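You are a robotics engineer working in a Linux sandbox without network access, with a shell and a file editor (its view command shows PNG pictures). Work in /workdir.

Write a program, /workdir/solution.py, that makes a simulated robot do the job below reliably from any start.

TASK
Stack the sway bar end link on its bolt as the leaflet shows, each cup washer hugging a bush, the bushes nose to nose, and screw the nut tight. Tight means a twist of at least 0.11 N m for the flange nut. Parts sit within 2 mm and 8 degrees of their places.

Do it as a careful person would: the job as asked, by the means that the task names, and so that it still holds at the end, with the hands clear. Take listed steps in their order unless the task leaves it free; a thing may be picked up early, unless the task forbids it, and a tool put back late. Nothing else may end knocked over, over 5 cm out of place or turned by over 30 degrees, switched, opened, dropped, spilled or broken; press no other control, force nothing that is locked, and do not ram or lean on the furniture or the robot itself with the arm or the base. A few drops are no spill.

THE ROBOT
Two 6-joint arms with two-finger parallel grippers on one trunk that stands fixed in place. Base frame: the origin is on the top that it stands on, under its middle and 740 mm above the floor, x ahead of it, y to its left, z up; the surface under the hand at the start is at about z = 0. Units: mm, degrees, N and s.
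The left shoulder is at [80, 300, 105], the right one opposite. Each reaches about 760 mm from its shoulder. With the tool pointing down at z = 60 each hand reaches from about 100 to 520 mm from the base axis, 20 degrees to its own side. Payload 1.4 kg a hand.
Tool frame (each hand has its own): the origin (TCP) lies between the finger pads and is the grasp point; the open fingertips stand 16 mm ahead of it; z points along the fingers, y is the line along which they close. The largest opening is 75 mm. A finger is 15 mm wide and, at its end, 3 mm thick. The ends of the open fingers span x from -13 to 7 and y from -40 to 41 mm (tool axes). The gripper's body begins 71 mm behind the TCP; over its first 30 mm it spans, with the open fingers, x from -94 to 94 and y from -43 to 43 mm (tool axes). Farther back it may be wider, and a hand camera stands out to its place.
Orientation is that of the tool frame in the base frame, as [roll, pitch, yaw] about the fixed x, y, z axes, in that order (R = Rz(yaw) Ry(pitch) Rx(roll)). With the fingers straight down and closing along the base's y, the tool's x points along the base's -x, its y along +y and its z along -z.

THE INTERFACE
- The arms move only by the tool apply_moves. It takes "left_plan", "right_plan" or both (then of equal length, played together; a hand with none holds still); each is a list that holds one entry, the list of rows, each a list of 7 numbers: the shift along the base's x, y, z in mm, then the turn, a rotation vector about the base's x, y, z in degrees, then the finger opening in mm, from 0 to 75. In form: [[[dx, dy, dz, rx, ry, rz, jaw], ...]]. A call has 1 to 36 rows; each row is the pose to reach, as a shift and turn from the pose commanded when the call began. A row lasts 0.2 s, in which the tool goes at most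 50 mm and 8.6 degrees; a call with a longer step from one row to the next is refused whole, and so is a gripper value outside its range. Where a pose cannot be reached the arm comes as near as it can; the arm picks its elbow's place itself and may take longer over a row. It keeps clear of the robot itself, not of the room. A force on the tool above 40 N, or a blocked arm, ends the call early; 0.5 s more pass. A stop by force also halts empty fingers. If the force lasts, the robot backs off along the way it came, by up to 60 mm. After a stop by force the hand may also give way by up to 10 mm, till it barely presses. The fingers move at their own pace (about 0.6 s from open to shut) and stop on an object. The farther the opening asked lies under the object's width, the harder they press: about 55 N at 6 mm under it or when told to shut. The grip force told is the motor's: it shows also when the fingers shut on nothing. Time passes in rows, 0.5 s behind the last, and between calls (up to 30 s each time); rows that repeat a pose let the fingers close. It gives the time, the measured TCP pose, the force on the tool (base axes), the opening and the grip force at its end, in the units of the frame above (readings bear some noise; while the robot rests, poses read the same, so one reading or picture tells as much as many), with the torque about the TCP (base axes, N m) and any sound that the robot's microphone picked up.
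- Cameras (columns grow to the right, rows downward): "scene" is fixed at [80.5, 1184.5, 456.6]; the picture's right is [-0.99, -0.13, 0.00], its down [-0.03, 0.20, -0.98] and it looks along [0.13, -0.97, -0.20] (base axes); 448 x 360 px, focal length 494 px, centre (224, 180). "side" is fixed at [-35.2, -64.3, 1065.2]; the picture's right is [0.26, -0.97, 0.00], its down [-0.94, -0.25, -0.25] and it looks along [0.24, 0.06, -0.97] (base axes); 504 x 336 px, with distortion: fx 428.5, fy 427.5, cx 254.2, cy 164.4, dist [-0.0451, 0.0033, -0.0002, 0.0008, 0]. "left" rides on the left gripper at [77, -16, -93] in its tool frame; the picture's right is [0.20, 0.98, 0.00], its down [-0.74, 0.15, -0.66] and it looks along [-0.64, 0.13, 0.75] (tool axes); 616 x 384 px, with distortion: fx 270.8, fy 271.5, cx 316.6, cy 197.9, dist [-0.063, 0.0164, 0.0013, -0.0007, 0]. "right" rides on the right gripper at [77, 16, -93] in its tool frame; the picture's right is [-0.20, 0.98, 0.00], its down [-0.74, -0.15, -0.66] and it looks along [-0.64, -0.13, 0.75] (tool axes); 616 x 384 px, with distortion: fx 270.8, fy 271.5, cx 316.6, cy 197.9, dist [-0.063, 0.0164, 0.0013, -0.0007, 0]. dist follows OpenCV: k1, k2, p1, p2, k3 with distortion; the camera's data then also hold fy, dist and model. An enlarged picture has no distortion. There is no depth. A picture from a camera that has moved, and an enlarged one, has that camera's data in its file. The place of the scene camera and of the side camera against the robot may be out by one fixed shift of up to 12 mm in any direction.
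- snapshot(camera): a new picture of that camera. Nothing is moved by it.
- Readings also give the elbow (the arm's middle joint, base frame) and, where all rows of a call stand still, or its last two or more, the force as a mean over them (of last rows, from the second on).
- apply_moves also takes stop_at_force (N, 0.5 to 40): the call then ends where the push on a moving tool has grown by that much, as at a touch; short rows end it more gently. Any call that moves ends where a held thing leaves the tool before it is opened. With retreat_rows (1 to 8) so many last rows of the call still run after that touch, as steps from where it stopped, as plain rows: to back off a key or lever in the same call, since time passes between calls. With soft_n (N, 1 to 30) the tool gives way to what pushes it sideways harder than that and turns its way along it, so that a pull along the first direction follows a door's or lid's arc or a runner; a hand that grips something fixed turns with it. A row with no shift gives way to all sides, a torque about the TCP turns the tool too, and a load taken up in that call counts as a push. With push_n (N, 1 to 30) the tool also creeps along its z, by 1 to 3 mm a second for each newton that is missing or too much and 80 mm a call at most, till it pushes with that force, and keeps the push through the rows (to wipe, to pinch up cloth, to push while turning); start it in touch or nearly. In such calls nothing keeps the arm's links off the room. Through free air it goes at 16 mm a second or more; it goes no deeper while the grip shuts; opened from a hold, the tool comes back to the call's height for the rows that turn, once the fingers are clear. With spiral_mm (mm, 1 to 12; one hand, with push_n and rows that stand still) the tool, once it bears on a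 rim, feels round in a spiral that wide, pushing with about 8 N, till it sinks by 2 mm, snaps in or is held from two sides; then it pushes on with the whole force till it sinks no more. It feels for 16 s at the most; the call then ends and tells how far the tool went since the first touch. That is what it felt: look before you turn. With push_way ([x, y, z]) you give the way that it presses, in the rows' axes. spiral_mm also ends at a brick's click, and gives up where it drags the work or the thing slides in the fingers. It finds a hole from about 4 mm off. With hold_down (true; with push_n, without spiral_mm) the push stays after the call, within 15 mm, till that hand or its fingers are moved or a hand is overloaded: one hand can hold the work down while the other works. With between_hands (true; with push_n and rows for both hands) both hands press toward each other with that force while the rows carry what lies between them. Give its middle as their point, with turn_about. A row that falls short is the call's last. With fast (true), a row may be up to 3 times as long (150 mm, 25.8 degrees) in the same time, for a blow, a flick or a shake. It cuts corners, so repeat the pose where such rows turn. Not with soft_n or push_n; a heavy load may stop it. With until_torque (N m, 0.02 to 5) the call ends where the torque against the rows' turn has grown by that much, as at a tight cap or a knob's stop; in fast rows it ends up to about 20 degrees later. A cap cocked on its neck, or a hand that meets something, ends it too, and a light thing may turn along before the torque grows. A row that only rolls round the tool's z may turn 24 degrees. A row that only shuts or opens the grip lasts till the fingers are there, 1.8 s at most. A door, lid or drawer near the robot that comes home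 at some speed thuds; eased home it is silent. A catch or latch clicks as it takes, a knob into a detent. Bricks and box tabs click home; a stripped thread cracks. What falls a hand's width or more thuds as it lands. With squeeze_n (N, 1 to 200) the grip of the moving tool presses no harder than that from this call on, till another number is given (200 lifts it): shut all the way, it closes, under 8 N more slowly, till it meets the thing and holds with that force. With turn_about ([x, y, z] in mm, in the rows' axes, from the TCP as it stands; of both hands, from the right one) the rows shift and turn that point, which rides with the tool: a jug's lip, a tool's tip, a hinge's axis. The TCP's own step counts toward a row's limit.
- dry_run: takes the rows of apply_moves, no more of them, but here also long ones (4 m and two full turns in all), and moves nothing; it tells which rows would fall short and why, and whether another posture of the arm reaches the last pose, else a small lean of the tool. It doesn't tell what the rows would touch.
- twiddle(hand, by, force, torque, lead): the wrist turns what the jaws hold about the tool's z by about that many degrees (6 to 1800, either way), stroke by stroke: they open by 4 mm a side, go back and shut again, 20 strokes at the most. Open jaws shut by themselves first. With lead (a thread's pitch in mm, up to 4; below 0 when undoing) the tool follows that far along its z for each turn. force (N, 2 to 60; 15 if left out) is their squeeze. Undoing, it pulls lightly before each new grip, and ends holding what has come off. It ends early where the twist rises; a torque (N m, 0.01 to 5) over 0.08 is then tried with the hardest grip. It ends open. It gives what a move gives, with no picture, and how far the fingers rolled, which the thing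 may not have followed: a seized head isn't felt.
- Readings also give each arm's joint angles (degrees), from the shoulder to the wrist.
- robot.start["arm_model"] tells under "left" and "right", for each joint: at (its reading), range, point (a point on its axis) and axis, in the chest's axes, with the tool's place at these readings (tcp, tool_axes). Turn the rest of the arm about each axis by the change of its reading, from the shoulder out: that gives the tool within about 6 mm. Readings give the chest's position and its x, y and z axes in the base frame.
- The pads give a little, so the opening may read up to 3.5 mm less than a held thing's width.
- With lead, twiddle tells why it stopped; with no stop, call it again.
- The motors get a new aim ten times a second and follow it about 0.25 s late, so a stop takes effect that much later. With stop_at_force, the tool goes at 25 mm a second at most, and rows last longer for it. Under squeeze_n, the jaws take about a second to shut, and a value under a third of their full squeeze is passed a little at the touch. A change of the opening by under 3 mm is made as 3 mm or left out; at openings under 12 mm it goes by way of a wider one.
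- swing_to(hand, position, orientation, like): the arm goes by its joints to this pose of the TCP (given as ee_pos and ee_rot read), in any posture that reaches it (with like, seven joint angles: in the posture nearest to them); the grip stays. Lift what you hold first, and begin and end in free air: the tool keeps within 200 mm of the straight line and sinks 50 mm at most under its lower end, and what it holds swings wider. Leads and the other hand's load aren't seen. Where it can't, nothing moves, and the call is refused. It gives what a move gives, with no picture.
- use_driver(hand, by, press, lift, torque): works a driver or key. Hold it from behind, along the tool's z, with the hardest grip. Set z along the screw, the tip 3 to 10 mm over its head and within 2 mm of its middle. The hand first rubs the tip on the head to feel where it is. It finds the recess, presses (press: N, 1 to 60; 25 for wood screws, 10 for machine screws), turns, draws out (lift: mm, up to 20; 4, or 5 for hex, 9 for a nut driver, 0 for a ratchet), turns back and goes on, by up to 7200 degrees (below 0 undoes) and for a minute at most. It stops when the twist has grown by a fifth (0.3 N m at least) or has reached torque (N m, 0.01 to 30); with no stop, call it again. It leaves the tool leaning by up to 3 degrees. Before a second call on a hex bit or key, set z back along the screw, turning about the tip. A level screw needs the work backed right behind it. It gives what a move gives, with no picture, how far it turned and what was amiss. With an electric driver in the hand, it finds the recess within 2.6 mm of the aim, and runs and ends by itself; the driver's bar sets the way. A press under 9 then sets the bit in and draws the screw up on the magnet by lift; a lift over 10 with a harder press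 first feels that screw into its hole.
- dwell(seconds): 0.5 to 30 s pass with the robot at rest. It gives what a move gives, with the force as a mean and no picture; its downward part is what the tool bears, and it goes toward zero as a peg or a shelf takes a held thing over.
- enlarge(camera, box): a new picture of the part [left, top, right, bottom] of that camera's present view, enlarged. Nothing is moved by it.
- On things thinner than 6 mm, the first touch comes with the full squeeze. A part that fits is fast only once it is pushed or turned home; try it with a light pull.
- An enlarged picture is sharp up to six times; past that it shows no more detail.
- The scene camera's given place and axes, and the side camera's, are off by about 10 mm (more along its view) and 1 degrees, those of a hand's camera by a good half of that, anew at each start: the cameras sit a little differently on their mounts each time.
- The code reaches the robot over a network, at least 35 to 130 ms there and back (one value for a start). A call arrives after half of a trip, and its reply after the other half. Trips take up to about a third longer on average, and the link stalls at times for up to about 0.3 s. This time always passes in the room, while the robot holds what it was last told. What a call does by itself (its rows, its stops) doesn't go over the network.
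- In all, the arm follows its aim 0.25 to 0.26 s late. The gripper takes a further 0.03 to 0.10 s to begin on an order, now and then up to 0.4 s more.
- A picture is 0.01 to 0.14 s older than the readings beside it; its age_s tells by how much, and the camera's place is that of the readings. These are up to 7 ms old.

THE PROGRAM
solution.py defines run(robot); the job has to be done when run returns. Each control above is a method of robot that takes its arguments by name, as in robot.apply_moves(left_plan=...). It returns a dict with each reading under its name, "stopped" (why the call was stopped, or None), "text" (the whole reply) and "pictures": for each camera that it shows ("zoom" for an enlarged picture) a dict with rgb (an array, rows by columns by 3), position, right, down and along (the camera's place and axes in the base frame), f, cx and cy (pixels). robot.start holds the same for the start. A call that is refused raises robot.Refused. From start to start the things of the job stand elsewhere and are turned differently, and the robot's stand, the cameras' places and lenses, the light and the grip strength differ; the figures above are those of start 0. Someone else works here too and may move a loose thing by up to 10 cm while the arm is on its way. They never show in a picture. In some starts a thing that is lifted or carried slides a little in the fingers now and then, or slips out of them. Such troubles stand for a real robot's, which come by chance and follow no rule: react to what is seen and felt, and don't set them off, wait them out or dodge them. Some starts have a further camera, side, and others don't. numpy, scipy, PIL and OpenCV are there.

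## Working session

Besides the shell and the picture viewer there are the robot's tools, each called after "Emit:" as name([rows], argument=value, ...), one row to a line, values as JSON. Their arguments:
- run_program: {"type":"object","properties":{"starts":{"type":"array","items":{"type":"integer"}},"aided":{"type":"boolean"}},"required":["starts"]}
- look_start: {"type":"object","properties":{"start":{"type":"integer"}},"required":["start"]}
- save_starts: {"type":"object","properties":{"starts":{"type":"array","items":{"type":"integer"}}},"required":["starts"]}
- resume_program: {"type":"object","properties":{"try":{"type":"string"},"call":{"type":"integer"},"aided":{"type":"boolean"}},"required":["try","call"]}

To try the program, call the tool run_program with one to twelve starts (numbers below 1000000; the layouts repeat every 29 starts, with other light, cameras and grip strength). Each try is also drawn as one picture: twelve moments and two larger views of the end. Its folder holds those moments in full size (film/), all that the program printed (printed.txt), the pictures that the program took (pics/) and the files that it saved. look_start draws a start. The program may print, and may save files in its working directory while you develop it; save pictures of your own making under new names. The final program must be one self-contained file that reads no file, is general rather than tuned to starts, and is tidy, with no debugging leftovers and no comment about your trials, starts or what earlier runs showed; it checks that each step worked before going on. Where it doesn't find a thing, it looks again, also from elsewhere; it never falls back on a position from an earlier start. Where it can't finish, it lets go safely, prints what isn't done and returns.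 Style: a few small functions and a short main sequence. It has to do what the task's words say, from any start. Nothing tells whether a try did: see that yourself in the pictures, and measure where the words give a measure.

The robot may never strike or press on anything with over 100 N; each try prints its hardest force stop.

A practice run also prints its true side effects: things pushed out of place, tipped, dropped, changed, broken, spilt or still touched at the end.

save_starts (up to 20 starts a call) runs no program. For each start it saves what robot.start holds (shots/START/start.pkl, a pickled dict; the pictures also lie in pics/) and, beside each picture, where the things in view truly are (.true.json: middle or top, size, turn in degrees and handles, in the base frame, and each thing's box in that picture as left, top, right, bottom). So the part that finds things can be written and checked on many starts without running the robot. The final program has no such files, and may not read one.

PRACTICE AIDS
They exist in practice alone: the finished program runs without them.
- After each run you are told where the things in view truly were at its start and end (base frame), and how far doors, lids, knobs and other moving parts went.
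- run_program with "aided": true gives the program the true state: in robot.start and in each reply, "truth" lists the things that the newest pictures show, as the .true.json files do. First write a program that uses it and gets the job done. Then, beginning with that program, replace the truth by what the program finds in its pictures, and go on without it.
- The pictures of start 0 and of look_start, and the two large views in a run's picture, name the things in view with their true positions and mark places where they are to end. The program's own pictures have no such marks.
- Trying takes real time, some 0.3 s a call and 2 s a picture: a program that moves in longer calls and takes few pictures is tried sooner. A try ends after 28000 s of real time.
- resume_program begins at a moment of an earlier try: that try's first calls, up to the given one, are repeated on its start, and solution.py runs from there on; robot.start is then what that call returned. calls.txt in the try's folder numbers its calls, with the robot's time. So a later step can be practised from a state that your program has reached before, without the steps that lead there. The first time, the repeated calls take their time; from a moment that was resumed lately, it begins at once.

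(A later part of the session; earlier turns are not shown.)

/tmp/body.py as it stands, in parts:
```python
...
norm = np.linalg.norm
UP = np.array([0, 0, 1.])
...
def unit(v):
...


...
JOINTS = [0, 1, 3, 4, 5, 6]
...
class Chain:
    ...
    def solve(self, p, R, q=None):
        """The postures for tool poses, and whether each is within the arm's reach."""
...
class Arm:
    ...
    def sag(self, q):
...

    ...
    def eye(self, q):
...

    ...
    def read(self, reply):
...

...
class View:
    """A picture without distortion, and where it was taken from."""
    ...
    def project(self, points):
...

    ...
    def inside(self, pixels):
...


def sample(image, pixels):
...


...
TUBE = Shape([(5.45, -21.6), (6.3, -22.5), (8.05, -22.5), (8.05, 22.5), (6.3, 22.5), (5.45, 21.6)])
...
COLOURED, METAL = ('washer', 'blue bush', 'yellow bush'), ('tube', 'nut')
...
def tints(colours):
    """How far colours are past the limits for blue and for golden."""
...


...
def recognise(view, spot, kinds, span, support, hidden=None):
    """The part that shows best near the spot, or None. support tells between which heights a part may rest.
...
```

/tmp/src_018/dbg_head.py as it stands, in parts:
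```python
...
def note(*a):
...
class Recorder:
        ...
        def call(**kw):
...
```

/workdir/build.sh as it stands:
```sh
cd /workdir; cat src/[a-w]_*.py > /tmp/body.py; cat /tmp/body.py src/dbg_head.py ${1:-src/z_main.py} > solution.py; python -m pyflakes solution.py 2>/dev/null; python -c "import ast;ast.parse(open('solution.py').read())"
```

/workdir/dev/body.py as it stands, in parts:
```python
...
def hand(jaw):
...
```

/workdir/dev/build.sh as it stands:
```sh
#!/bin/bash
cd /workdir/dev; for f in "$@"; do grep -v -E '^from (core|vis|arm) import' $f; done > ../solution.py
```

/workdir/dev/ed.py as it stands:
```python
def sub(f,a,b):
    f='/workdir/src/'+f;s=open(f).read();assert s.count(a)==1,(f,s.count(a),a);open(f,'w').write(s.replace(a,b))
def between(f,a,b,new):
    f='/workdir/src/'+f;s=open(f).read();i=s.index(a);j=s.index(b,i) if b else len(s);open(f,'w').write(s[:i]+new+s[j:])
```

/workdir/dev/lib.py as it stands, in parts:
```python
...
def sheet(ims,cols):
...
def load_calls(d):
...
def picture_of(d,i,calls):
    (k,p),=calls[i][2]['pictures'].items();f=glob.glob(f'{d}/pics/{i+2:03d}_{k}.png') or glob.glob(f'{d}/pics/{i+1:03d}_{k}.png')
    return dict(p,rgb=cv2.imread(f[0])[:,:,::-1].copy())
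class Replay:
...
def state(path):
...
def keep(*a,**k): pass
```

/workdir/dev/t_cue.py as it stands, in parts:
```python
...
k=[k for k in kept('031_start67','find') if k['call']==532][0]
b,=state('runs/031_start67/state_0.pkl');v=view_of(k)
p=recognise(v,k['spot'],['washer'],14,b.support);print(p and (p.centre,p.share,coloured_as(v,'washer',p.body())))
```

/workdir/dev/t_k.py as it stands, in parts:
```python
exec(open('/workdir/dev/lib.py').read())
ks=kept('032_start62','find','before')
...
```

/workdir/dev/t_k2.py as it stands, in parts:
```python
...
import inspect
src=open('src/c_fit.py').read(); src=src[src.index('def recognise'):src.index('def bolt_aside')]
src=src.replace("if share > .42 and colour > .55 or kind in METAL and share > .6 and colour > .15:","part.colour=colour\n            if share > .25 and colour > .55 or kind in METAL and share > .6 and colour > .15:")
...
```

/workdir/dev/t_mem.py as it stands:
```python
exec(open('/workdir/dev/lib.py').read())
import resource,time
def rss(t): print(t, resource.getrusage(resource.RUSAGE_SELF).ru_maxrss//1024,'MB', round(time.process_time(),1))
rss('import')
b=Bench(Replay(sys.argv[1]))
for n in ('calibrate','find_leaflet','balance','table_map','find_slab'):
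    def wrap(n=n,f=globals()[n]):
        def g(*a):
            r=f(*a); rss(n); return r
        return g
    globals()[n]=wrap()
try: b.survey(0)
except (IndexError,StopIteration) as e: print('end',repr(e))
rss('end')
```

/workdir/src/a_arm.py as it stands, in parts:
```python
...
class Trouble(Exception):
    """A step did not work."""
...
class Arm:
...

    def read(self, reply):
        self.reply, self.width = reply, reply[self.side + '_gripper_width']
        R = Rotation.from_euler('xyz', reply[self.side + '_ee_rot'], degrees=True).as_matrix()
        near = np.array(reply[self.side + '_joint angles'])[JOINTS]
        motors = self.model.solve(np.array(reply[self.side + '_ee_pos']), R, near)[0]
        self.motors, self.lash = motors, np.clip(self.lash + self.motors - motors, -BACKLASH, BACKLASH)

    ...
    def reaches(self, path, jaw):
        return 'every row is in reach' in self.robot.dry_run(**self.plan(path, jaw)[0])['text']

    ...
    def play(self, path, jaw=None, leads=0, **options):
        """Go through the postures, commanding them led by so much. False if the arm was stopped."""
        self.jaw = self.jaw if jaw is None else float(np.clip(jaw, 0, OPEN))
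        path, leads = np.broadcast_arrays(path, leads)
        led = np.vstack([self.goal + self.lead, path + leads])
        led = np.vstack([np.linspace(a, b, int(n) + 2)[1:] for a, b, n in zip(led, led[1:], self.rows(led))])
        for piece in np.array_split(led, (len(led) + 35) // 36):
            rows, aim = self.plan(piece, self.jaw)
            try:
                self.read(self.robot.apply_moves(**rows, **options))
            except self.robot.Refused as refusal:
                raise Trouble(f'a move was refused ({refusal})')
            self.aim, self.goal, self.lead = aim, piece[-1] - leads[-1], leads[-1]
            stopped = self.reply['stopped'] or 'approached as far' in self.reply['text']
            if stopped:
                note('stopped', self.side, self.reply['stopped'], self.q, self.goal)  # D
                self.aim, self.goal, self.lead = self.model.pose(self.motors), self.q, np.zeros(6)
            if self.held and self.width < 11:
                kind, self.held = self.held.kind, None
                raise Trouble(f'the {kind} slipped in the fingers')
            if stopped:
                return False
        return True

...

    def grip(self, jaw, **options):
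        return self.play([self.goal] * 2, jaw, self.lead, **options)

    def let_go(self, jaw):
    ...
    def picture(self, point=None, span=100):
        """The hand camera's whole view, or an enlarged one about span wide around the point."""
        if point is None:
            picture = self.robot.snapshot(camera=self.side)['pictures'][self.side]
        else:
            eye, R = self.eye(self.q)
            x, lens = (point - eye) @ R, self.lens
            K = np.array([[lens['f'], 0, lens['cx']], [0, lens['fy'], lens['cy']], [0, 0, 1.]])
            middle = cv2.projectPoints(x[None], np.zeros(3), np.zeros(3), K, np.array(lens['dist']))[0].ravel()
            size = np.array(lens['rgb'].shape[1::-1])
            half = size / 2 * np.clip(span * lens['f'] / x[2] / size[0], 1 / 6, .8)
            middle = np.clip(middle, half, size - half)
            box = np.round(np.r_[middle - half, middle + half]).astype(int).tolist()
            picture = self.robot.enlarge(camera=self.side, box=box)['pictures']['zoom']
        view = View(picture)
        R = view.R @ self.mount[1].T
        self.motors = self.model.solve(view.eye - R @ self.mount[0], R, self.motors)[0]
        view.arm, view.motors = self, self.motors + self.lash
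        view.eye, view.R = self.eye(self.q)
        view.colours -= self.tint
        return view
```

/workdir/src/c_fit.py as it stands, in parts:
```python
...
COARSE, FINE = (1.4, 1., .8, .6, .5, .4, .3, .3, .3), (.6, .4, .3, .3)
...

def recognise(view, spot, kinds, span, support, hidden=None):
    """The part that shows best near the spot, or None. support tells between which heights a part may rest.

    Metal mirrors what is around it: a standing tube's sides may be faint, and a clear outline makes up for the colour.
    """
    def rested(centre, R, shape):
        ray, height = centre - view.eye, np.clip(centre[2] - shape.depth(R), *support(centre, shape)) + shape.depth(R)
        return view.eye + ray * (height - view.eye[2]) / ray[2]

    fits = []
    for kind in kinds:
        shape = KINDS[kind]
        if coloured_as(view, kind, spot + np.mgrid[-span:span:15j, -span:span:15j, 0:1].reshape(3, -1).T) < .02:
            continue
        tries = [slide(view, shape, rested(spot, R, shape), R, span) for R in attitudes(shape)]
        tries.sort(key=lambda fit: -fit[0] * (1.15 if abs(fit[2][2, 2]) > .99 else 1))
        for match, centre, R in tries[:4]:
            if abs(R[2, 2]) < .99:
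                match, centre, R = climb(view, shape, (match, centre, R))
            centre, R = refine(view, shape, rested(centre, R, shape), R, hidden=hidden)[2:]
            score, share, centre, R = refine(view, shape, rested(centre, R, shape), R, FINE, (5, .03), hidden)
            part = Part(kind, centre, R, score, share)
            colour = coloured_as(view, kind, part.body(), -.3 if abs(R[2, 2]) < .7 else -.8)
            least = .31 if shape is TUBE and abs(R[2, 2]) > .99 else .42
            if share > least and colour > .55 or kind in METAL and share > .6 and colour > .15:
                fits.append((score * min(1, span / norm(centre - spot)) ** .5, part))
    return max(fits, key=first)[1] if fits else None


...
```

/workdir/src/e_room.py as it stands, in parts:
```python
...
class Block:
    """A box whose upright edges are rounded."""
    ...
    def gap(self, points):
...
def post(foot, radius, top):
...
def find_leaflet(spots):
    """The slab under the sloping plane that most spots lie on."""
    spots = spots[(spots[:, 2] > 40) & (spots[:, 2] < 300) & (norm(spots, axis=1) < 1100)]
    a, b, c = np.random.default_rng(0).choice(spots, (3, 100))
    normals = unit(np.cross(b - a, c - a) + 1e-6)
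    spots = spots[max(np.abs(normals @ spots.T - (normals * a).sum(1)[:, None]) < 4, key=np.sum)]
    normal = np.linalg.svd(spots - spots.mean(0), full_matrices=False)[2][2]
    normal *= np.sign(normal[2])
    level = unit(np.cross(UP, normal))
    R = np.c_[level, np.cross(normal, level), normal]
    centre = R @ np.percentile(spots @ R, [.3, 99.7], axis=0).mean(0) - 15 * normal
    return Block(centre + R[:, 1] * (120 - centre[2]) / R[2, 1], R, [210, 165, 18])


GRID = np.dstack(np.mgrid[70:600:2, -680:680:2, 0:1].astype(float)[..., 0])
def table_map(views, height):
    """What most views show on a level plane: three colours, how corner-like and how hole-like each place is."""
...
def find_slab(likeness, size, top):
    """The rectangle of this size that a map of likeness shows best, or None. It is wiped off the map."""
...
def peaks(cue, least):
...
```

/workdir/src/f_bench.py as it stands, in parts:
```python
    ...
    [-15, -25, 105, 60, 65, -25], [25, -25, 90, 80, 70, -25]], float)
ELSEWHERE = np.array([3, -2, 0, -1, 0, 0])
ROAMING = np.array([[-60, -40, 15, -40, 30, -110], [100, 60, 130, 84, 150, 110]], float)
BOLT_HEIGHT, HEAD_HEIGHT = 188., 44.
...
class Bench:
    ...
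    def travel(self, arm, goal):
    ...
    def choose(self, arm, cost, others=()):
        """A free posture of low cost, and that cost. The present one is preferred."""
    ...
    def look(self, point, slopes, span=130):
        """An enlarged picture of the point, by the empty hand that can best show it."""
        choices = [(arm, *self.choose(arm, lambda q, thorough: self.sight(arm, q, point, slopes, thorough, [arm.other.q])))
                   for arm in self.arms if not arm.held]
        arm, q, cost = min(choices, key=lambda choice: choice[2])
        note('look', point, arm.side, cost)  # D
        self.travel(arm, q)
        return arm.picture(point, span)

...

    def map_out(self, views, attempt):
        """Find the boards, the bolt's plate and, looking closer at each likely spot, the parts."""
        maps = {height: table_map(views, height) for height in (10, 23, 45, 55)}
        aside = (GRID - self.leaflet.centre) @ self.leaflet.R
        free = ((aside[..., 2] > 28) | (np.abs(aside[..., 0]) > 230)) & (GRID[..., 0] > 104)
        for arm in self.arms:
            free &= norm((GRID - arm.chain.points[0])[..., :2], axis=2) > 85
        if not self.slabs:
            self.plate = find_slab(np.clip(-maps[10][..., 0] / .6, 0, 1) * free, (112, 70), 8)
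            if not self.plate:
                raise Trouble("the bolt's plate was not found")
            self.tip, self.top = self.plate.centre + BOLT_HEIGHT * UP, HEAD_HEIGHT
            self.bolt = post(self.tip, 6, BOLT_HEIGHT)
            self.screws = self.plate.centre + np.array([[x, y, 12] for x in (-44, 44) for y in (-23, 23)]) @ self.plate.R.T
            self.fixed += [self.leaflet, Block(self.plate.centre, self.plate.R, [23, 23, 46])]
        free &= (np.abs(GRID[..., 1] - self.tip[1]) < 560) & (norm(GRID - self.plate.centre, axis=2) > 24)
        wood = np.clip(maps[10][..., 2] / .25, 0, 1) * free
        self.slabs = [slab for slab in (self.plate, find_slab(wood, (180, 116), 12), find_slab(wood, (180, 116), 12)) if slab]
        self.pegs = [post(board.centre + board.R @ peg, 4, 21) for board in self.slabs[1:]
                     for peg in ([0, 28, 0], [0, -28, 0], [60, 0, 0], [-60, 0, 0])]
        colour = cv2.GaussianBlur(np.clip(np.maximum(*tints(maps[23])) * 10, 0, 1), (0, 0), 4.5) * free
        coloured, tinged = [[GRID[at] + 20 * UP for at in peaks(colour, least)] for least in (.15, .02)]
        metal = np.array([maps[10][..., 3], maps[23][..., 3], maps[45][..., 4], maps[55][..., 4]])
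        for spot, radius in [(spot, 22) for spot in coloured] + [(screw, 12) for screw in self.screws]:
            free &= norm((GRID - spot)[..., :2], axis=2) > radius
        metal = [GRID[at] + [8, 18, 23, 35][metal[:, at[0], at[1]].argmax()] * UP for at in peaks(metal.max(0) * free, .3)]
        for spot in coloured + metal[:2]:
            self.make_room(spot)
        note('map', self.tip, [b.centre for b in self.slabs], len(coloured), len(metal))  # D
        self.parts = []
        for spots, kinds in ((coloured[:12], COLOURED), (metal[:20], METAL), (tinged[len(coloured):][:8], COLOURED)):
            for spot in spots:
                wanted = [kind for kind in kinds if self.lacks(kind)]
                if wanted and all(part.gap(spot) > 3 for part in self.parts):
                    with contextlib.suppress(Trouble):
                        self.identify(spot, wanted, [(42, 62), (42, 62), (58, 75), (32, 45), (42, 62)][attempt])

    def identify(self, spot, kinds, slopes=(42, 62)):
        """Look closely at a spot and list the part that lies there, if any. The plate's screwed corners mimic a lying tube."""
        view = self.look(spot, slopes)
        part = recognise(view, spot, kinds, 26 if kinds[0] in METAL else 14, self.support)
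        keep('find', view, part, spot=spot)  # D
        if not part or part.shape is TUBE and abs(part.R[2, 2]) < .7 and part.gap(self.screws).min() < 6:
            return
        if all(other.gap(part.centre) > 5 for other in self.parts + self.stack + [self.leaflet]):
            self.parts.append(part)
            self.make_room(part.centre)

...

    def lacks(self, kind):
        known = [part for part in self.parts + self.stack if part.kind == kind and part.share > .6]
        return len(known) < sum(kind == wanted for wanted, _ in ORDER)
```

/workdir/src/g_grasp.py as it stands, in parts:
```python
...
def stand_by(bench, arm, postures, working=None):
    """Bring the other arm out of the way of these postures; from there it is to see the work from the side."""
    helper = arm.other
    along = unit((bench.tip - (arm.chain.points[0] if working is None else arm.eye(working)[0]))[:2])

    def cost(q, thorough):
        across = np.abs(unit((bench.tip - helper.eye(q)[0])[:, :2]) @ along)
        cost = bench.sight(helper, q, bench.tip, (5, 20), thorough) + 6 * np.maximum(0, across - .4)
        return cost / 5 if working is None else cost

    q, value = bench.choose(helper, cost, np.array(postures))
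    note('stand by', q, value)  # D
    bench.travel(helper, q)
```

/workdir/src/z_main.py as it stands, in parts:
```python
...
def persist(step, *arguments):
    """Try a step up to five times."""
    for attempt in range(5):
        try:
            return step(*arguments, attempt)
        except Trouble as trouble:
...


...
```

```bash
cd /workdir; head -30 runs/033_start62/log.txt | cut -c1-260; python - <<'E'
exec(open('/workdir/dev/lib.py').read())
c=load_calls('/workdir/runs/033_start62')
for i in range(8): print(i+1,c[i][0],c[i][2].get('clock'),c[i][2]['text'][:420].replace('\n',' | '))
c=load_calls('/workdir/runs/032_start62')
for i in range(4): print(i+1,c[i][0],c[i][2].get('clock'),c[i][2]['text'][:420].replace('\n',' | '))
E
tail -32 runs/033_start62/calls.txt | head -6
```

```text
[3 0] out of reach [array([  4.  ,  -7.21,  96.21,  51.45,  85.75, -14.51]), array([  5., -25.,  95.,  80.,  90.,   0.])]
[4 0] out of reach [array([  4.  ,  -7.21,  96.21,  51.45,  85.75, -14.51]), array([  5., -25.,  95.,  80.,  90.,   0.])]
[5 0] out of reach [array([  4.  ,  -7.21,  96.21,  51.45,  85.75, -14.51]), array([  5., -25.,  95.,  80.,  90.,   0.])]
[6 0] out of reach [array([  4.  ,  -7.21,  96.21,  51.45,  85.75, -14.51]), array([  5., -25.,  95.,  80.,  90.,   0.])]
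[6 0] TROUBLE the right arm could not get where it was to go
[6 0] checkpoint trouble6 6
[9 0] out of reach [array([  4.  ,  -7.21,  96.21,  51.45,  85.75, -14.51]), array([  5., -25.,  95.,  80.,  90.,   0.])]
[10 0] out of reach [array([  4.  ,  -7.21,  96.21,  51.45,  85.75, -14.51]), array([  5., -25.,  95.,  80.,  90.,   0.])]
[11 0] out of reach [array([  4.  ,  -7.21,  96.21,  51.45,  85.75, -14.51]), array([  5., -25.,  95.,  80.,  90.,   0.])]
[12 0] out of reach [array([  4.  ,  -7.21,  96.21,  51.45,  85.75, -14.51]), array([  5., -25.,  95.,  80.,  90.,   0.])]
[12 0] TROUBLE the right arm could not get where it was to go
[12 0] checkpoint trouble12 12
[15 0] out of reach [array([  4.  ,  -7.21,  96.21,  51.45,  85.75, -14.51]), array([  5., -25.,  95.,  80.,  90.,   0.])]
[16 0] out of reach [array([  4.  ,  -7.21,  96.21,  51.45,  85.75, -14.51]), array([  5., -25.,  95.,  80.,  90.,   0.])]
[17 0] out of reach [array([  4.  ,  -7.21,  96.21,  51.45,  85.75, -14.51]), array([  5., -25.,  95.,  80.,  90.,   0.])]
[18 0] out of reach [array([  4.  ,  -7.21,  96.21,  51.45,  85.75, -14.51]), array([  5., -25.,  95.,  80.,  90.,   0.])]
[18 0] TROUBLE the right arm could not get where it was to go
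[18 0] checkpoint trouble18 18
[21 0] out of reach [array([  4.  ,  -7.21,  96.21,  51.45,  85.75, -14.51]), array([  5., -25.,  95.,  80.,  90.,   0.])]
[22 0] out of reach [array([  4.  ,  -7.21,  96.21,  51.45,  85.75, -14.51]), array([  5., -25.,  95.,  80.,  90.,   0.])]
[23 0] out of reach [array([  4.  ,  -7.21,  96.21,  51.45,  85.75, -14.51]), array([  5., -25.,  95.,  80.,  90.,   0.])]
[24 0] out of reach [array([  4.  ,  -7.21,  96.21,  51.45,  85.75, -14.51]), array([  5., -25.,  95.,  80.,  90.,   0.])]
[24 0] TROUBLE the right arm could not get where it was to go
[24 0] checkpoint trouble24 24
[27 0] out of reach [array([  4.  ,  -7.21,  96.21,  51.45,  85.75, -14.51]), array([  5., -25.,  95.,  80.,  90.,   0.])]
[28 0] out of reach [array([  4.  ,  -7.21,  96.21,  51.45,  85.75, -14.51]), array([  5., -25.,  95.,  80.,  90.,   0.])]
[29 1] out of reach [array([  4.  ,  -7.21,  96.21,  51.45,  85.75, -14.51]), array([  5., -25.,  95.,  80.,  90.,   0.])]
[30 1] out of reach [array([  4.  ,  -7.21,  96.21,  51.45,  85.75, -14.51]), array([  5., -25.,  95.,  80.,  90.,   0.])]
[30 1] TROUBLE the right arm could not get where it was to go
[30 1] checkpoint trouble30 30
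1 apply_moves 554.2 clock: 554.2 | left_ee_pos: [313.2, 57.8, 154.2] | left_ee_rot: [-139.5, -5.5, 175.5] | left_ft_force: [-0.9, -0.5, 0.3] | left_mean force: [-0.55, 0.01, 0.15] | left_torque: [0.0, -0.05, -0.02] | left_gripper_width: 74.6 | left_grasp_force: 0.0 | left_joint angles: [23.6, 13.3, 0.0, 93.5, 62.5, 50.4, 25.0] | left_elbow: [134.0, 268.1, 362.0] | right_ee_pos: [382.5, -234.9, 299.3] | right_ee_rot: [-168.9, 44.7, -151.8] | right_ft_force: [0.
2 apply_moves 555.2 clock: 555.2 | left_ee_pos: [313.3, 57.8, 154.2] | left_ee_rot: [-139.5, -5.5, 175.5] | left_ft_force: [-1.7, 0.8, 0.1] | left_torque: [0.02, -0.02, 0.0] | left_gripper_width: 74.6 | left_grasp_force: 0.0 | left_joint angles: [23.6, 13.3, 0.0, 93.5, 62.5, 50.4, 25.0] | left_elbow: [134.0, 268.1, 362.0] | right_ee_pos: [382.5, -235.1, 299.4] | right_ee_rot: [-169.0, 44.8, -152.0] | right_ft_force: [1.0, 0.0, -1.2] | right_torque: [0.04, -0.0
3 dry_run None right hand would fall short: row 10, 11, 12 (row 10: joint 4 at its end (1 is at the shoulder); short by 11.0 mm and 1.0 degrees; no clear posture reaches the last pose from here; it does with the tool turned by [10.0, -9.0, 7.0] degrees about the base axes)
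4 dry_run None right hand would fall short: row 10, 11, 12 (row 10: joint 4 at its end (1 is at the shoulder); short by 11.0 mm and 1.0 degrees; no clear posture reaches the last pose from here; it does with the tool turned by [10.0, -9.0, 7.0] degrees about the base axes)
5 dry_run None right hand would fall short: row 10, 11, 12 (row 10: joint 4 at its end (1 is at the shoulder); short by 11.0 mm and 1.0 degrees; no clear posture reaches the last pose from here; it does with the tool turned by [10.0, -9.0, 7.0] degrees about the base axes)
6 dry_run None right hand would fall short: row 10, 11, 12 (row 10: joint 4 at its end (1 is at the shoulder); short by 11.0 mm and 1.0 degrees; no clear posture reaches the last pose from here; it does with the tool turned by [10.0, -9.0, 7.0] degrees about the base axes)
7 apply_moves 556.4 clock: 556.4 | left_ee_pos: [313.3, 57.8, 154.2] | left_ee_rot: [-139.5, -5.5, 175.5] | left_ft_force: [-0.8, 0.4, 0.1] | left_mean force: [-0.84, 0.29, -0.24] | left_torque: [0.02, -0.02, -0.02] | left_gripper_width: 74.6 | left_grasp_force: 0.1 | left_joint angles: [23.6, 13.3, 0.0, 93.5, 62.5, 50.4, 25.0] | left_elbow: [134.0, 268.1, 362.0] | right_ee_pos: [382.5, -235.1, 299.5] | right_ee_rot: [-169.0, 44.8, -152.0] | right_ft_force: [-
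8 apply_moves 557.4 clock: 557.4 | left_ee_pos: [313.3, 57.8, 154.2] | left_ee_rot: [-139.5, -5.5, 175.5] | left_ft_force: [-0.8, 0.7, 0.3] | left_mean force: [-0.55, 0.15, -0.05] | left_torque: [0.01, -0.04, 0.01] | left_gripper_width: 74.6 | left_grasp_force: 0.0 | left_joint angles: [23.6, 13.3, 0.0, 93.5, 62.5, 50.4, 25.0] | left_elbow: [134.0, 268.1, 362.0] | right_ee_pos: [382.5, -235.1, 299.6] | right_ee_rot: [-169.0, 44.8, -152.0] | right_ft_force: [0.
1 apply_moves 553.1 clock: 553.1 | left_ee_pos: [313.0, 57.7, 154.3] | left_ee_rot: [-139.6, -5.4, 175.4] | left_ft_force: [-1.2, 0.5, -0.7] | left_mean force: [0.22, 0.05, 0.16] | left_torque: [0.0, -0.02, 0.03] | left_gripper_width: 74.6 | left_grasp_force: 0.0 | left_joint angles: [23.7, 13.3, 0.0, 93.5, 62.4, 50.5, 25.0] | left_elbow: [134.1, 267.8, 362.0] | right_ee_pos: [410.9, -272.7, 221.0] | right_ee_rot: [-172.1, 39.6, -156.8] | right_ft_force: [-0.6
2 apply_moves 554.1 clock: 554.1 | left_ee_pos: [313.0, 57.7, 154.3] | left_ee_rot: [-139.6, -5.4, 175.4] | left_ft_force: [-0.2, 0.4, -0.3] | left_torque: [0.01, -0.04, 0.02] | left_gripper_width: 74.6 | left_grasp_force: 0.1 | left_joint angles: [23.7, 13.3, 0.0, 93.5, 62.4, 50.5, 25.0] | left_elbow: [134.1, 267.8, 362.0] | right_ee_pos: [411.0, -273.6, 220.9] | right_ee_rot: [-172.1, 39.6, -157.0] | right_ft_force: [0.7, 0.4, 0.2] | right_torque: [0.01, 0.0
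3 dry_run None every row is in reach
4 apply_moves 556.7 clock: 556.7 | left_ee_pos: [313.1, 57.7, 154.3] | left_ee_rot: [-139.6, -5.4, 175.4] | left_ft_force: [-0.2, 0.8, 0.8] | left_mean force: [-0.01, -0.11, 0.23] | left_torque: [-0.03, -0.01, 0.01] | left_gripper_width: 74.6 | left_grasp_force: 0.0 | left_joint angles: [23.7, 13.3, 0.0, 93.5, 62.4, 50.5, 25.0] | left_elbow: [134.1, 267.8, 362.0] | right_ee_pos: [263.5, -281.7, 254.3] | right_ee_rot: [179.8, 30.6, -174.6] | right_ft_force: [0.
312 550.3 s dry_run
313 553.3 s apply_moves
314 554.2 s apply_moves
315 555.2 s apply_moves
316 555.2 s dry_run
317 555.3 s dry_run
```

```bash
cd /workdir; cat > dev/t_lf.py <<'E'
exec(open('/workdir/dev/lib.py').read())
done={}
for d in sorted(glob.glob('runs/03[01]_*')+glob.glob('runs/025_*')+glob.glob('runs/02[0-2]_*'),reverse=True):
    s=int(d.split('start')[1]); 
    if s%29 in done or not os.path.exists(d+'/state_0.pkl'): continue
    try: b,=state(d+'/state_0.pkl'); R=Replay(d)
    except Exception as e: continue
    L=b.leaflet; u,w=np.meshgrid(np.linspace(-212,212,460),np.linspace(175,-140,340)); pts=L.centre+np.dstack([u,w,15+0*u])@L.R.T
    best=None;k=0
    for n,kw,r in R.calls[:62]:
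        if n!='snapshot': continue
        (side,p),=r['pictures'].items(); v=View(dict(p,rgb=cv2.imread(R.files[k])[:,:,::-1].copy()));k+=1
        arm=b.arms[side=='right']; T=v.R@arm.mount[1].T; q=arm.model.solve(v.eye-T@arm.mount[0],T,np.array(r.get(side+'_joint angles',arm.reply[side+'_joint angles']))[JOINTS] if side+'_joint angles' in r else None)[0]
        v.eye,v.R=arm.eye(q+arm.sag(q)); px=v.project(pts); ok=v.inside(px)&(sample(arm.mask,px)==0)&((pts-v.eye)@v.R[:,2]>0)
        wgt=ok*(unit(v.eye-pts)@L.R[:,2])/norm(pts-v.eye,axis=2); im=sample(v.rgb,px)
        if best is None: best=[wgt,im]
        else: m=wgt>best[0]; best[1][m]=im[m]; best[0]=np.maximum(wgt,best[0])
    im=cv2.resize(best[1],(380,280),interpolation=cv2.INTER_AREA); cv2.putText(im,str(s%29),(2,20),0,.7,(255,0,0),2); done[s%29]=im
print(sorted(done))
sheet([done[k] for k in sorted(done)],5)
E
python dev/t_lf.py
```

```text
[0, 1, 2, 3, 4, 5, 6, 7, 8, 9, 10, 11, 12, 13, 14, 15, 16, 17, 18, 19, 20, 21, 22, 23, 24, 25, 26, 27, 28]
```

View /workdir/dev/m.png

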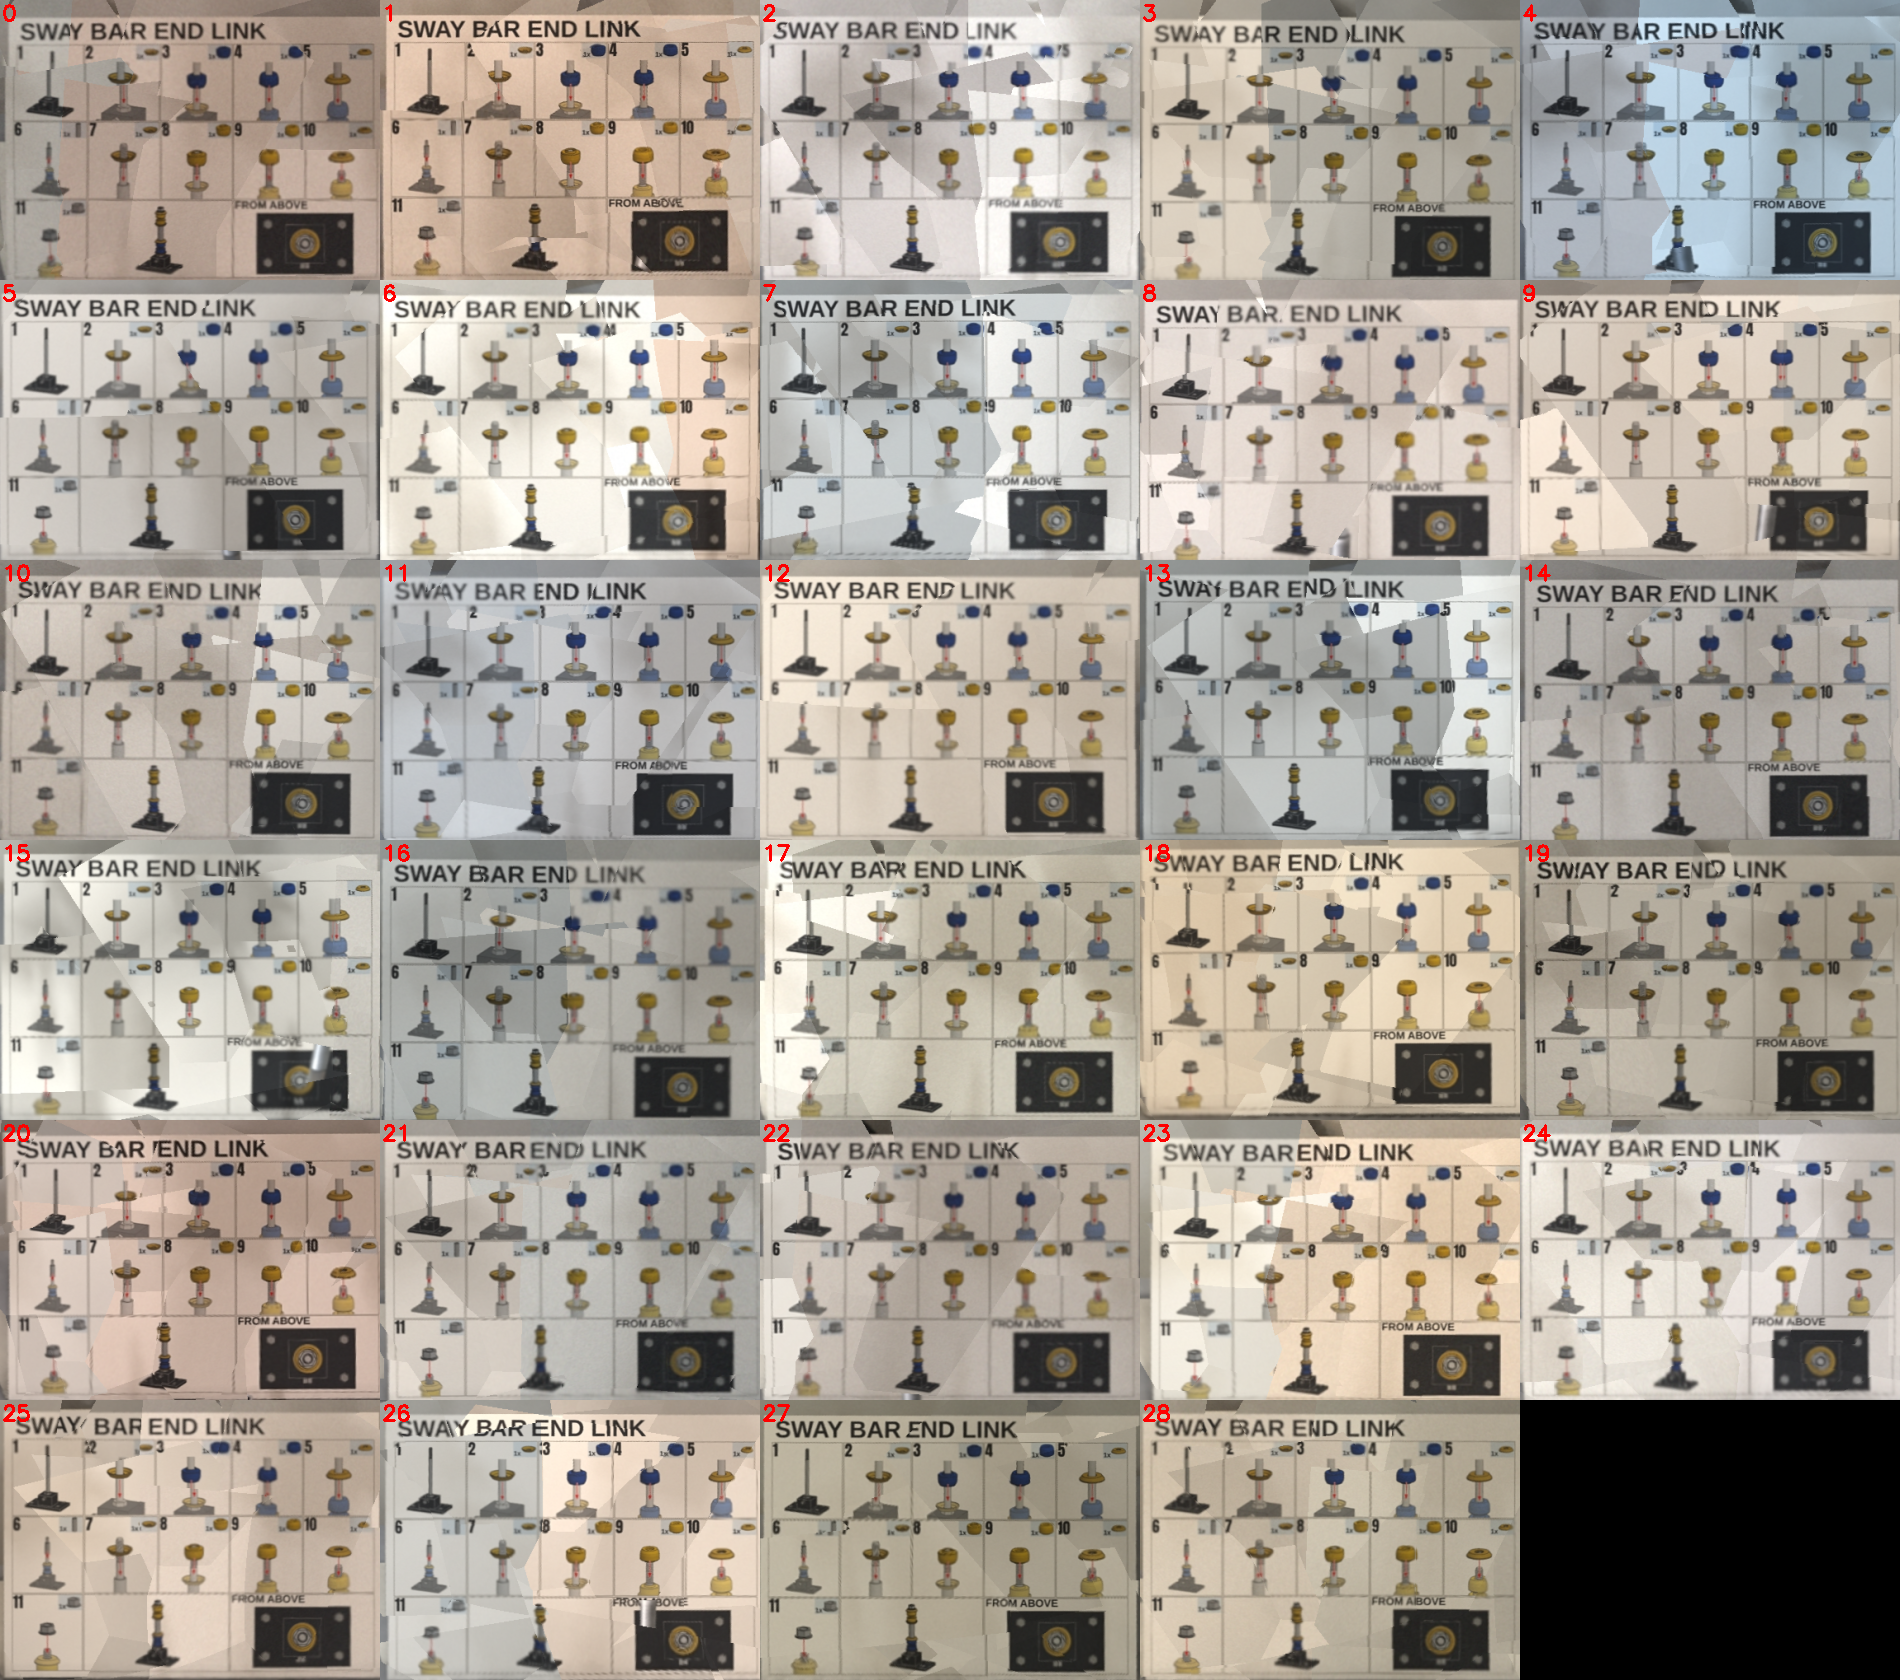

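```bash
cd /workdir; grep -n "self.robot\.\|\.grip(.*=\|recognise(" src/*.py | grep -v "^src/x_\|dbg_"; cat > /tmp/e.py <<'E'
exec(open('/workdir/dev/ed.py').read())
f='a_arm.py'
sub(f,"""    def read(self, reply):
""","""    def call(self, control, **arguments):
        try:
            return getattr(self.robot, control)(**arguments)
        except self.robot.Refused as refusal:
            raise Trouble(f'{control} was refused ({refusal})')

    def read(self, reply):
""")
sub(f,"self.robot.dry_run(**self.plan","self.call('dry_run', **self.plan")
sub(f,"""            try:
                self.read(self.robot.apply_moves(**rows, **options))
            except self.robot.Refused as refusal:
                raise Trouble(f'a move was refused ({refusal})')
""","""            self.read(self.call('apply_moves', **rows, **options))
""")
sub(f,"self.robot.snapshot(camera","self.call('snapshot', camera")
sub(f,"self.robot.enlarge(camera","self.call('enlarge', camera")
sub(f,"""    def grip(self, jaw, **options):
        return self.play([self.goal] * 2, jaw, self.lead, **options)
""","""    def grip(self, jaw):
        self.play([self.goal] * 2, jaw, self.lead)
""")
f='c_fit.py'
sub(f,"span, support, hidden=None):","span, support):")
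sub(f,"R, shape), R, hidden=hidden)[2:]","R, shape), R)[2:]")
sub(f,"R, FINE, (5, .03), hidden)","R, FINE, (5, .03))")
sub('e_room.py',"""    a, b, c = np.random""","""    if len(spots) < 100:
        raise Trouble('the leaflet was not found')
    a, b, c = np.random""")
sub('g_grasp.py',"""    q, value = bench.choose(helper, cost, np.array(postures))
    note('stand by', q, value)  # D
    bench.travel(helper, q)
""","""    bench.travel(helper, bench.choose(helper, cost, np.array(postures))[0])
""")
sub('f_bench.py',"""        arm, q, cost = min(choices, key=lambda choice: choice[2])
        note('look', point, arm.side, cost)  # D
""","""        arm, q, _ = min(choices, key=lambda choice: choice[2])
        note('look', point, arm.side, _)  # D
""")
E
python /tmp/e.py; cat > final.sh <<'E'
cd /workdir; cat src/[a-w]_*.py src/z_main.py | grep -v '  # D$' > ${1:-solution.py}; python -m pyflakes ${1:-solution.py}; python -c "import ast;ast.parse(open('${1:-solution.py}').read())"
E
sh final.sh /tmp/final.py; wc /tmp/final.py; awk 'length>130' /tmp/final.py | wc -l; python - <<'E'
import ast,re,collections
s=open('/tmp/final.py').read(); t=ast.parse(s)
words=collections.Counter(re.findall(r'[A-Za-z_]\w*',s))
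print([w for w,c in words.items() if c==1 and any(isinstance(n,(ast.FunctionDef,ast.ClassDef)) and n.name==w or isinstance(n,ast.Name) and n.id==w and isinstance(n.ctx,ast.Store) or isinstance(n,ast.Attribute) and n.attr==w and isinstance(n.ctx,ast.Store) for n in ast.walk(t))])
for f in ast.walk(t):
    if isinstance(f,ast.FunctionDef):
        st={n.id for n in ast.walk(f) if isinstance(n,ast.Name) and isinstance(n.ctx,ast.Store)}|{a.arg for a in f.args.args}
        ld={n.id for n in ast.walk(f) if isinstance(n,ast.Name) and isinstance(n.ctx,ast.Load)}
        if st-ld-{'_','self'}: print(f.name,st-ld)
        if f.end_lineno-f.lineno>28: print('long',f.name,f.end_lineno-f.lineno)
E
```

```text
src/a_arm.py:217:        return 'every row is in reach' in self.robot.dry_run(**self.plan(path, jaw)[0])['text']
src/a_arm.py:233:                self.read(self.robot.apply_moves(**rows, **options))
src/a_arm.py:234:            except self.robot.Refused as refusal:
src/a_arm.py:308:            picture = self.robot.snapshot(camera=self.side)['pictures'][self.side]
src/a_arm.py:318:            picture = self.robot.enlarge(camera=self.side, box=box)['pictures']['zoom']
src/c_fit.py:193:def recognise(view, spot, kinds, span, support, hidden=None):
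src/f_bench.py:214:        part = recognise(view, spot, kinds, 26 if kinds[0] in METAL else 14, self.support)
 1507 10114 76138 /tmp/final.py
6
['run']
long calibrate 32
long hand_over 29
long route 31
long map_out 34
python3.13: No module named pyflakes
```

```bash
cd /workdir; cat > /tmp/e.py <<'E'
exec(open('/workdir/dev/ed.py').read())
between('f_bench.py',"    def map_out(","    def identify(",'''    def map_out(self, views, attempt):
        """Find the bolt, the boards and, looking closer at each likely spot, the parts."""
        maps = {height: table_map(views, height) for height in (10, 23, 45, 55)}
        aside = (GRID - self.leaflet.centre) @ self.leaflet.R
        free = ((aside[..., 2] > 28) | (np.abs(aside[..., 0]) > 230)) & (GRID[..., 0] > 104)
        for arm in self.arms:
            free &= norm((GRID - arm.chain.points[0])[..., :2], axis=2) > 85
        if not self.bolt:
            self.find_bolt(np.clip(-maps[10][..., 0] / .6, 0, 1) * free)
        free &= (np.abs(GRID[..., 1] - self.tip[1]) < 560) & (norm(GRID - self.plate.centre, axis=2) > 24)
        self.find_boards(np.clip(maps[10][..., 2] / .25, 0, 1) * free)
        coloured, tinged, metal = likely_spots(maps, free, self.screws)
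        for place in coloured + metal[:2]:
            self.make_room(place)
        note('map', self.tip, [b.centre for b in self.slabs], len(coloured), len(tinged), len(metal))  # D
        self.parts = []
        for places, kinds in ((coloured[:12], COLOURED), (metal[:20], METAL), (tinged[:8], COLOURED)):
            for place in places:
                wanted = [kind for kind in kinds if self.lacks(kind)]
                if wanted and all(part.gap(place) > 3 for part in self.parts):
                    with contextlib.suppress(Trouble):
                        self.identify(place, wanted, SLOPES[attempt])

    def find_bolt(self, dark):
        """The bolt stands on a block in the middle of a dark plate."""
        self.plate = plate = find_slab(dark, (112, 70), 8)
        if not plate:
            raise Trouble("the bolt's plate was not found")
        self.tip, self.top = plate.centre + BOLT_HEIGHT * UP, HEAD_HEIGHT
        self.bolt = post(self.tip, 6, BOLT_HEIGHT)
        self.screws = plate.centre + np.array([[x, y, 12] for x in (-44, 44) for y in (-23, 23)]) @ plate.R.T
        self.fixed += [self.leaflet, Block(plate.centre, plate.R, [23, 23, 46])]

    def find_boards(self, wood):
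        boards = [board for _ in range(2) if (board := find_slab(wood, (180, 116), 12))]
        self.slabs = [self.plate] + boards
        self.pegs = [post(board.centre + board.R @ peg, 4, 21) for board in boards
                     for peg in ([0, 28, 0], [0, -28, 0], [60, 0, 0], [-60, 0, 0])]

''')
between('f_bench.py',"    def identify(","    def lacks(",'''    def identify(self, place, kinds, slopes=SLOPES[0]):
        """Look closely at a place and list the part there, if any. The plate's screwed corners mimic a lying tube."""
        view = self.look(place, slopes)
        part = recognise(view, place, kinds, 26 if kinds[0] in METAL else 14, self.support)
        keep('find', view, part, spot=place)  # D
        if not part or part.shape is TUBE and abs(part.R[2, 2]) < .7 and part.gap(self.screws).min() < 6:
            return
        if all(other.gap(part.centre) > 5 for other in self.parts + self.stack + [self.leaflet]):
            self.parts.append(part)
            self.make_room(part.centre)

    def make_room(self, place):
        """There may be a wall to either side, but not within a hand's room of a thing."""
        for wall in self.walls:
            wall.centre[1] += np.sign(wall.centre[1]) * max(0, 170 - wall.gap(place))

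''')
sub('f_bench.py',"ELSEWHERE = np.array([3, -2, 0, -1, 0, 0])\n","""# With each attempt the survey's postures shift, and a closer look is taken from within other slopes.
ELSEWHERE = np.array([3, -2, 0, -1, 0, 0])
SLOPES = [(42, 62), (42, 62), (58, 75), (32, 45), (42, 62)]
""")
open('/workdir/src/e_room.py','r')
s=open('/workdir/src/e_room.py').read().rstrip()+'''


def likely_spots(maps, free, screws):
    """Where parts may lie, the likeliest first: coloured spots, spots with only a tinge of colour, and spots of metal."""
    colour = cv2.GaussianBlur(np.clip(np.maximum(*tints(maps[23])) * 10, 0, 1), (0, 0), 4.5) * free
    coloured, tinged = [[GRID[at] + 20 * UP for at in peaks(colour, least)] for least in (.15, .02)]
    for place, radius in [(place, 22) for place in coloured] + [(screw, 12) for screw in screws]:
        free = free & (norm((GRID - place)[..., :2], axis=2) > radius)
    cues = np.dstack([maps[10][..., 3], maps[23][..., 3], maps[45][..., 4], maps[55][..., 4]])
    metal = [GRID[at] + [8, 18, 23, 35][cues[at].argmax()] * UP for at in peaks(cues.max(2) * free, .3)]
    return coloured, tinged[len(coloured):], metal


'''
open('/workdir/src/e_room.py','w').write(s)
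sub('z_main.py','''    """Try a step up to five times."""
    for attempt in range(5):''','''    """Try a step up to five times."""
    for attempt in range(len(SLOPES)):''')
E
python /tmp/e.py; sed -i 's/for attempt in range(len(SLOPES)):/for attempt in range(5):/' src/z_main.py; sed -i 's/; python -m pyflakes ${1:-solution.py}//' final.sh; python dev/t_mem.py runs/031_start67 2>&1 | cut -c1-160 | tail -22; for s in 60 66; do grep "stroke\|nut gap" runs/031_start$s/log.txt | tail -4 | cut -c1-170; done; python - <<'E'
exec(open('/workdir/dev/lib.py').read())
for s in (60,66):
    c=load_calls(f'/workdir/runs/031_start{s}')
    for n,k,r in c:
        if r.get('stopped') or 'sound' in r['text']: print(s,r.get('stopped'),[l for l in r['text'].split('\n') if 'sound' in l])
E
```

```text
map [314.  66. 188.] [array([314.,  66.,   0.]), array([ 364., -168.,    0.]), array([270., 294.,   0.])] 7 1 37
look [ 394. -228.   20.] right 0.75
travel right [ 14.41  -0.68 107.87  57.34  88.94 -24.55] 0
look [336. 106.  20.] left 0.74
travel left [ 20.7   -1.63 115.02  58.34  90.5    9.67] 0
look [ 338. -230.   20.] right 0.57
travel right [ 20.3   -6.92 109.57  63.26  91.46 -26.9 ] 0
look [230. -94.  20.] right 0.6
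travel right [ 28.37   2.77 110.09  60.5   87.96 -30.82] 0
look [290. 306.  20.] left 0.17
look [214. 340.  20.] left 0.61
travel left [ 28.54  -8.82 126.2   68.95  93.57  17.32] 1
look [248. 274.  20.] left 0.57
travel left [ 29.19 -15.72 125.16  71.84  97.46  17.49] 0
look [410.  48.  23.] left 0.76
travel left [ 14.82   9.39 106.55  50.48  72.65  37.2 ] 0
look [270. 212.  18.] left 0.69
travel left [ 18.34  -4.85 121.56  67.29  73.52  51.58] 0
look [272. 348.  20.] left 0.67
travel left [  3.45  -7.81 121.35  52.17  83.49  37.12] 0
end StopIteration('replay 91: dry_run != enlarge')
end 301 MB 18.3
[627 85] stroke 60.0 [0.45 0.52 1.13] [308.63 -30.27 188.  ] [0.4, -1.0, 0.4] [0.02, 0.1, 0.05] 15.9
[631 85] stroke 60.0 [ 1.3  -3.51  1.  ] [308.63 -30.27 188.  ] [-0.6, -1.0, -0.3] [0.1, 0.05, 0.03] 15.9
[632 85] stroke 25 [ 2.35 -2.78  0.02] [308.63 -30.27 188.  ] [-0.9, -0.5, -0.7] [-0.03, -0.11, -0.09] 15.9
[635 85] nut gap -1.74 179.27
[566 66] stroke 60.0 [ 0.29 -0.19  3.32] [ 308.21 -137.29  188.  ] [0.0, -1.9, -1.0] [0.04, 0.13, 0.04] 16.0
[570 66] stroke 60.0 [ 0.92 -0.49  3.54] [ 308.21 -137.29  188.  ] [0.7, -0.1, -0.7] [0.17, -0.08, 0.06] 16.0
[571 66] stroke 25 [ 0.03 -2.37  0.5 ] [ 308.21 -137.29  188.  ] [1.4, -0.5, 2.0] [0.17, 0.02, 0.08] 16.0
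[574 66] nut gap -0.98 178.83
60 stopped in row 4 (right hand): the torque grew by the amount asked; the commanded pose is now the measured one []
60 stopped in row 3 (right hand): the torque grew by the amount asked; the commanded pose is now the measured one []
66 stopped in row 13 (right hand): the torque grew by the amount asked; the commanded pose is now the measured one []
66 stopped in row 2 (right hand): the torque grew by the amount asked; the commanded pose is now the measured one []
```

```bash
cd /workdir; sh build.sh
```

```text
(no output)
```

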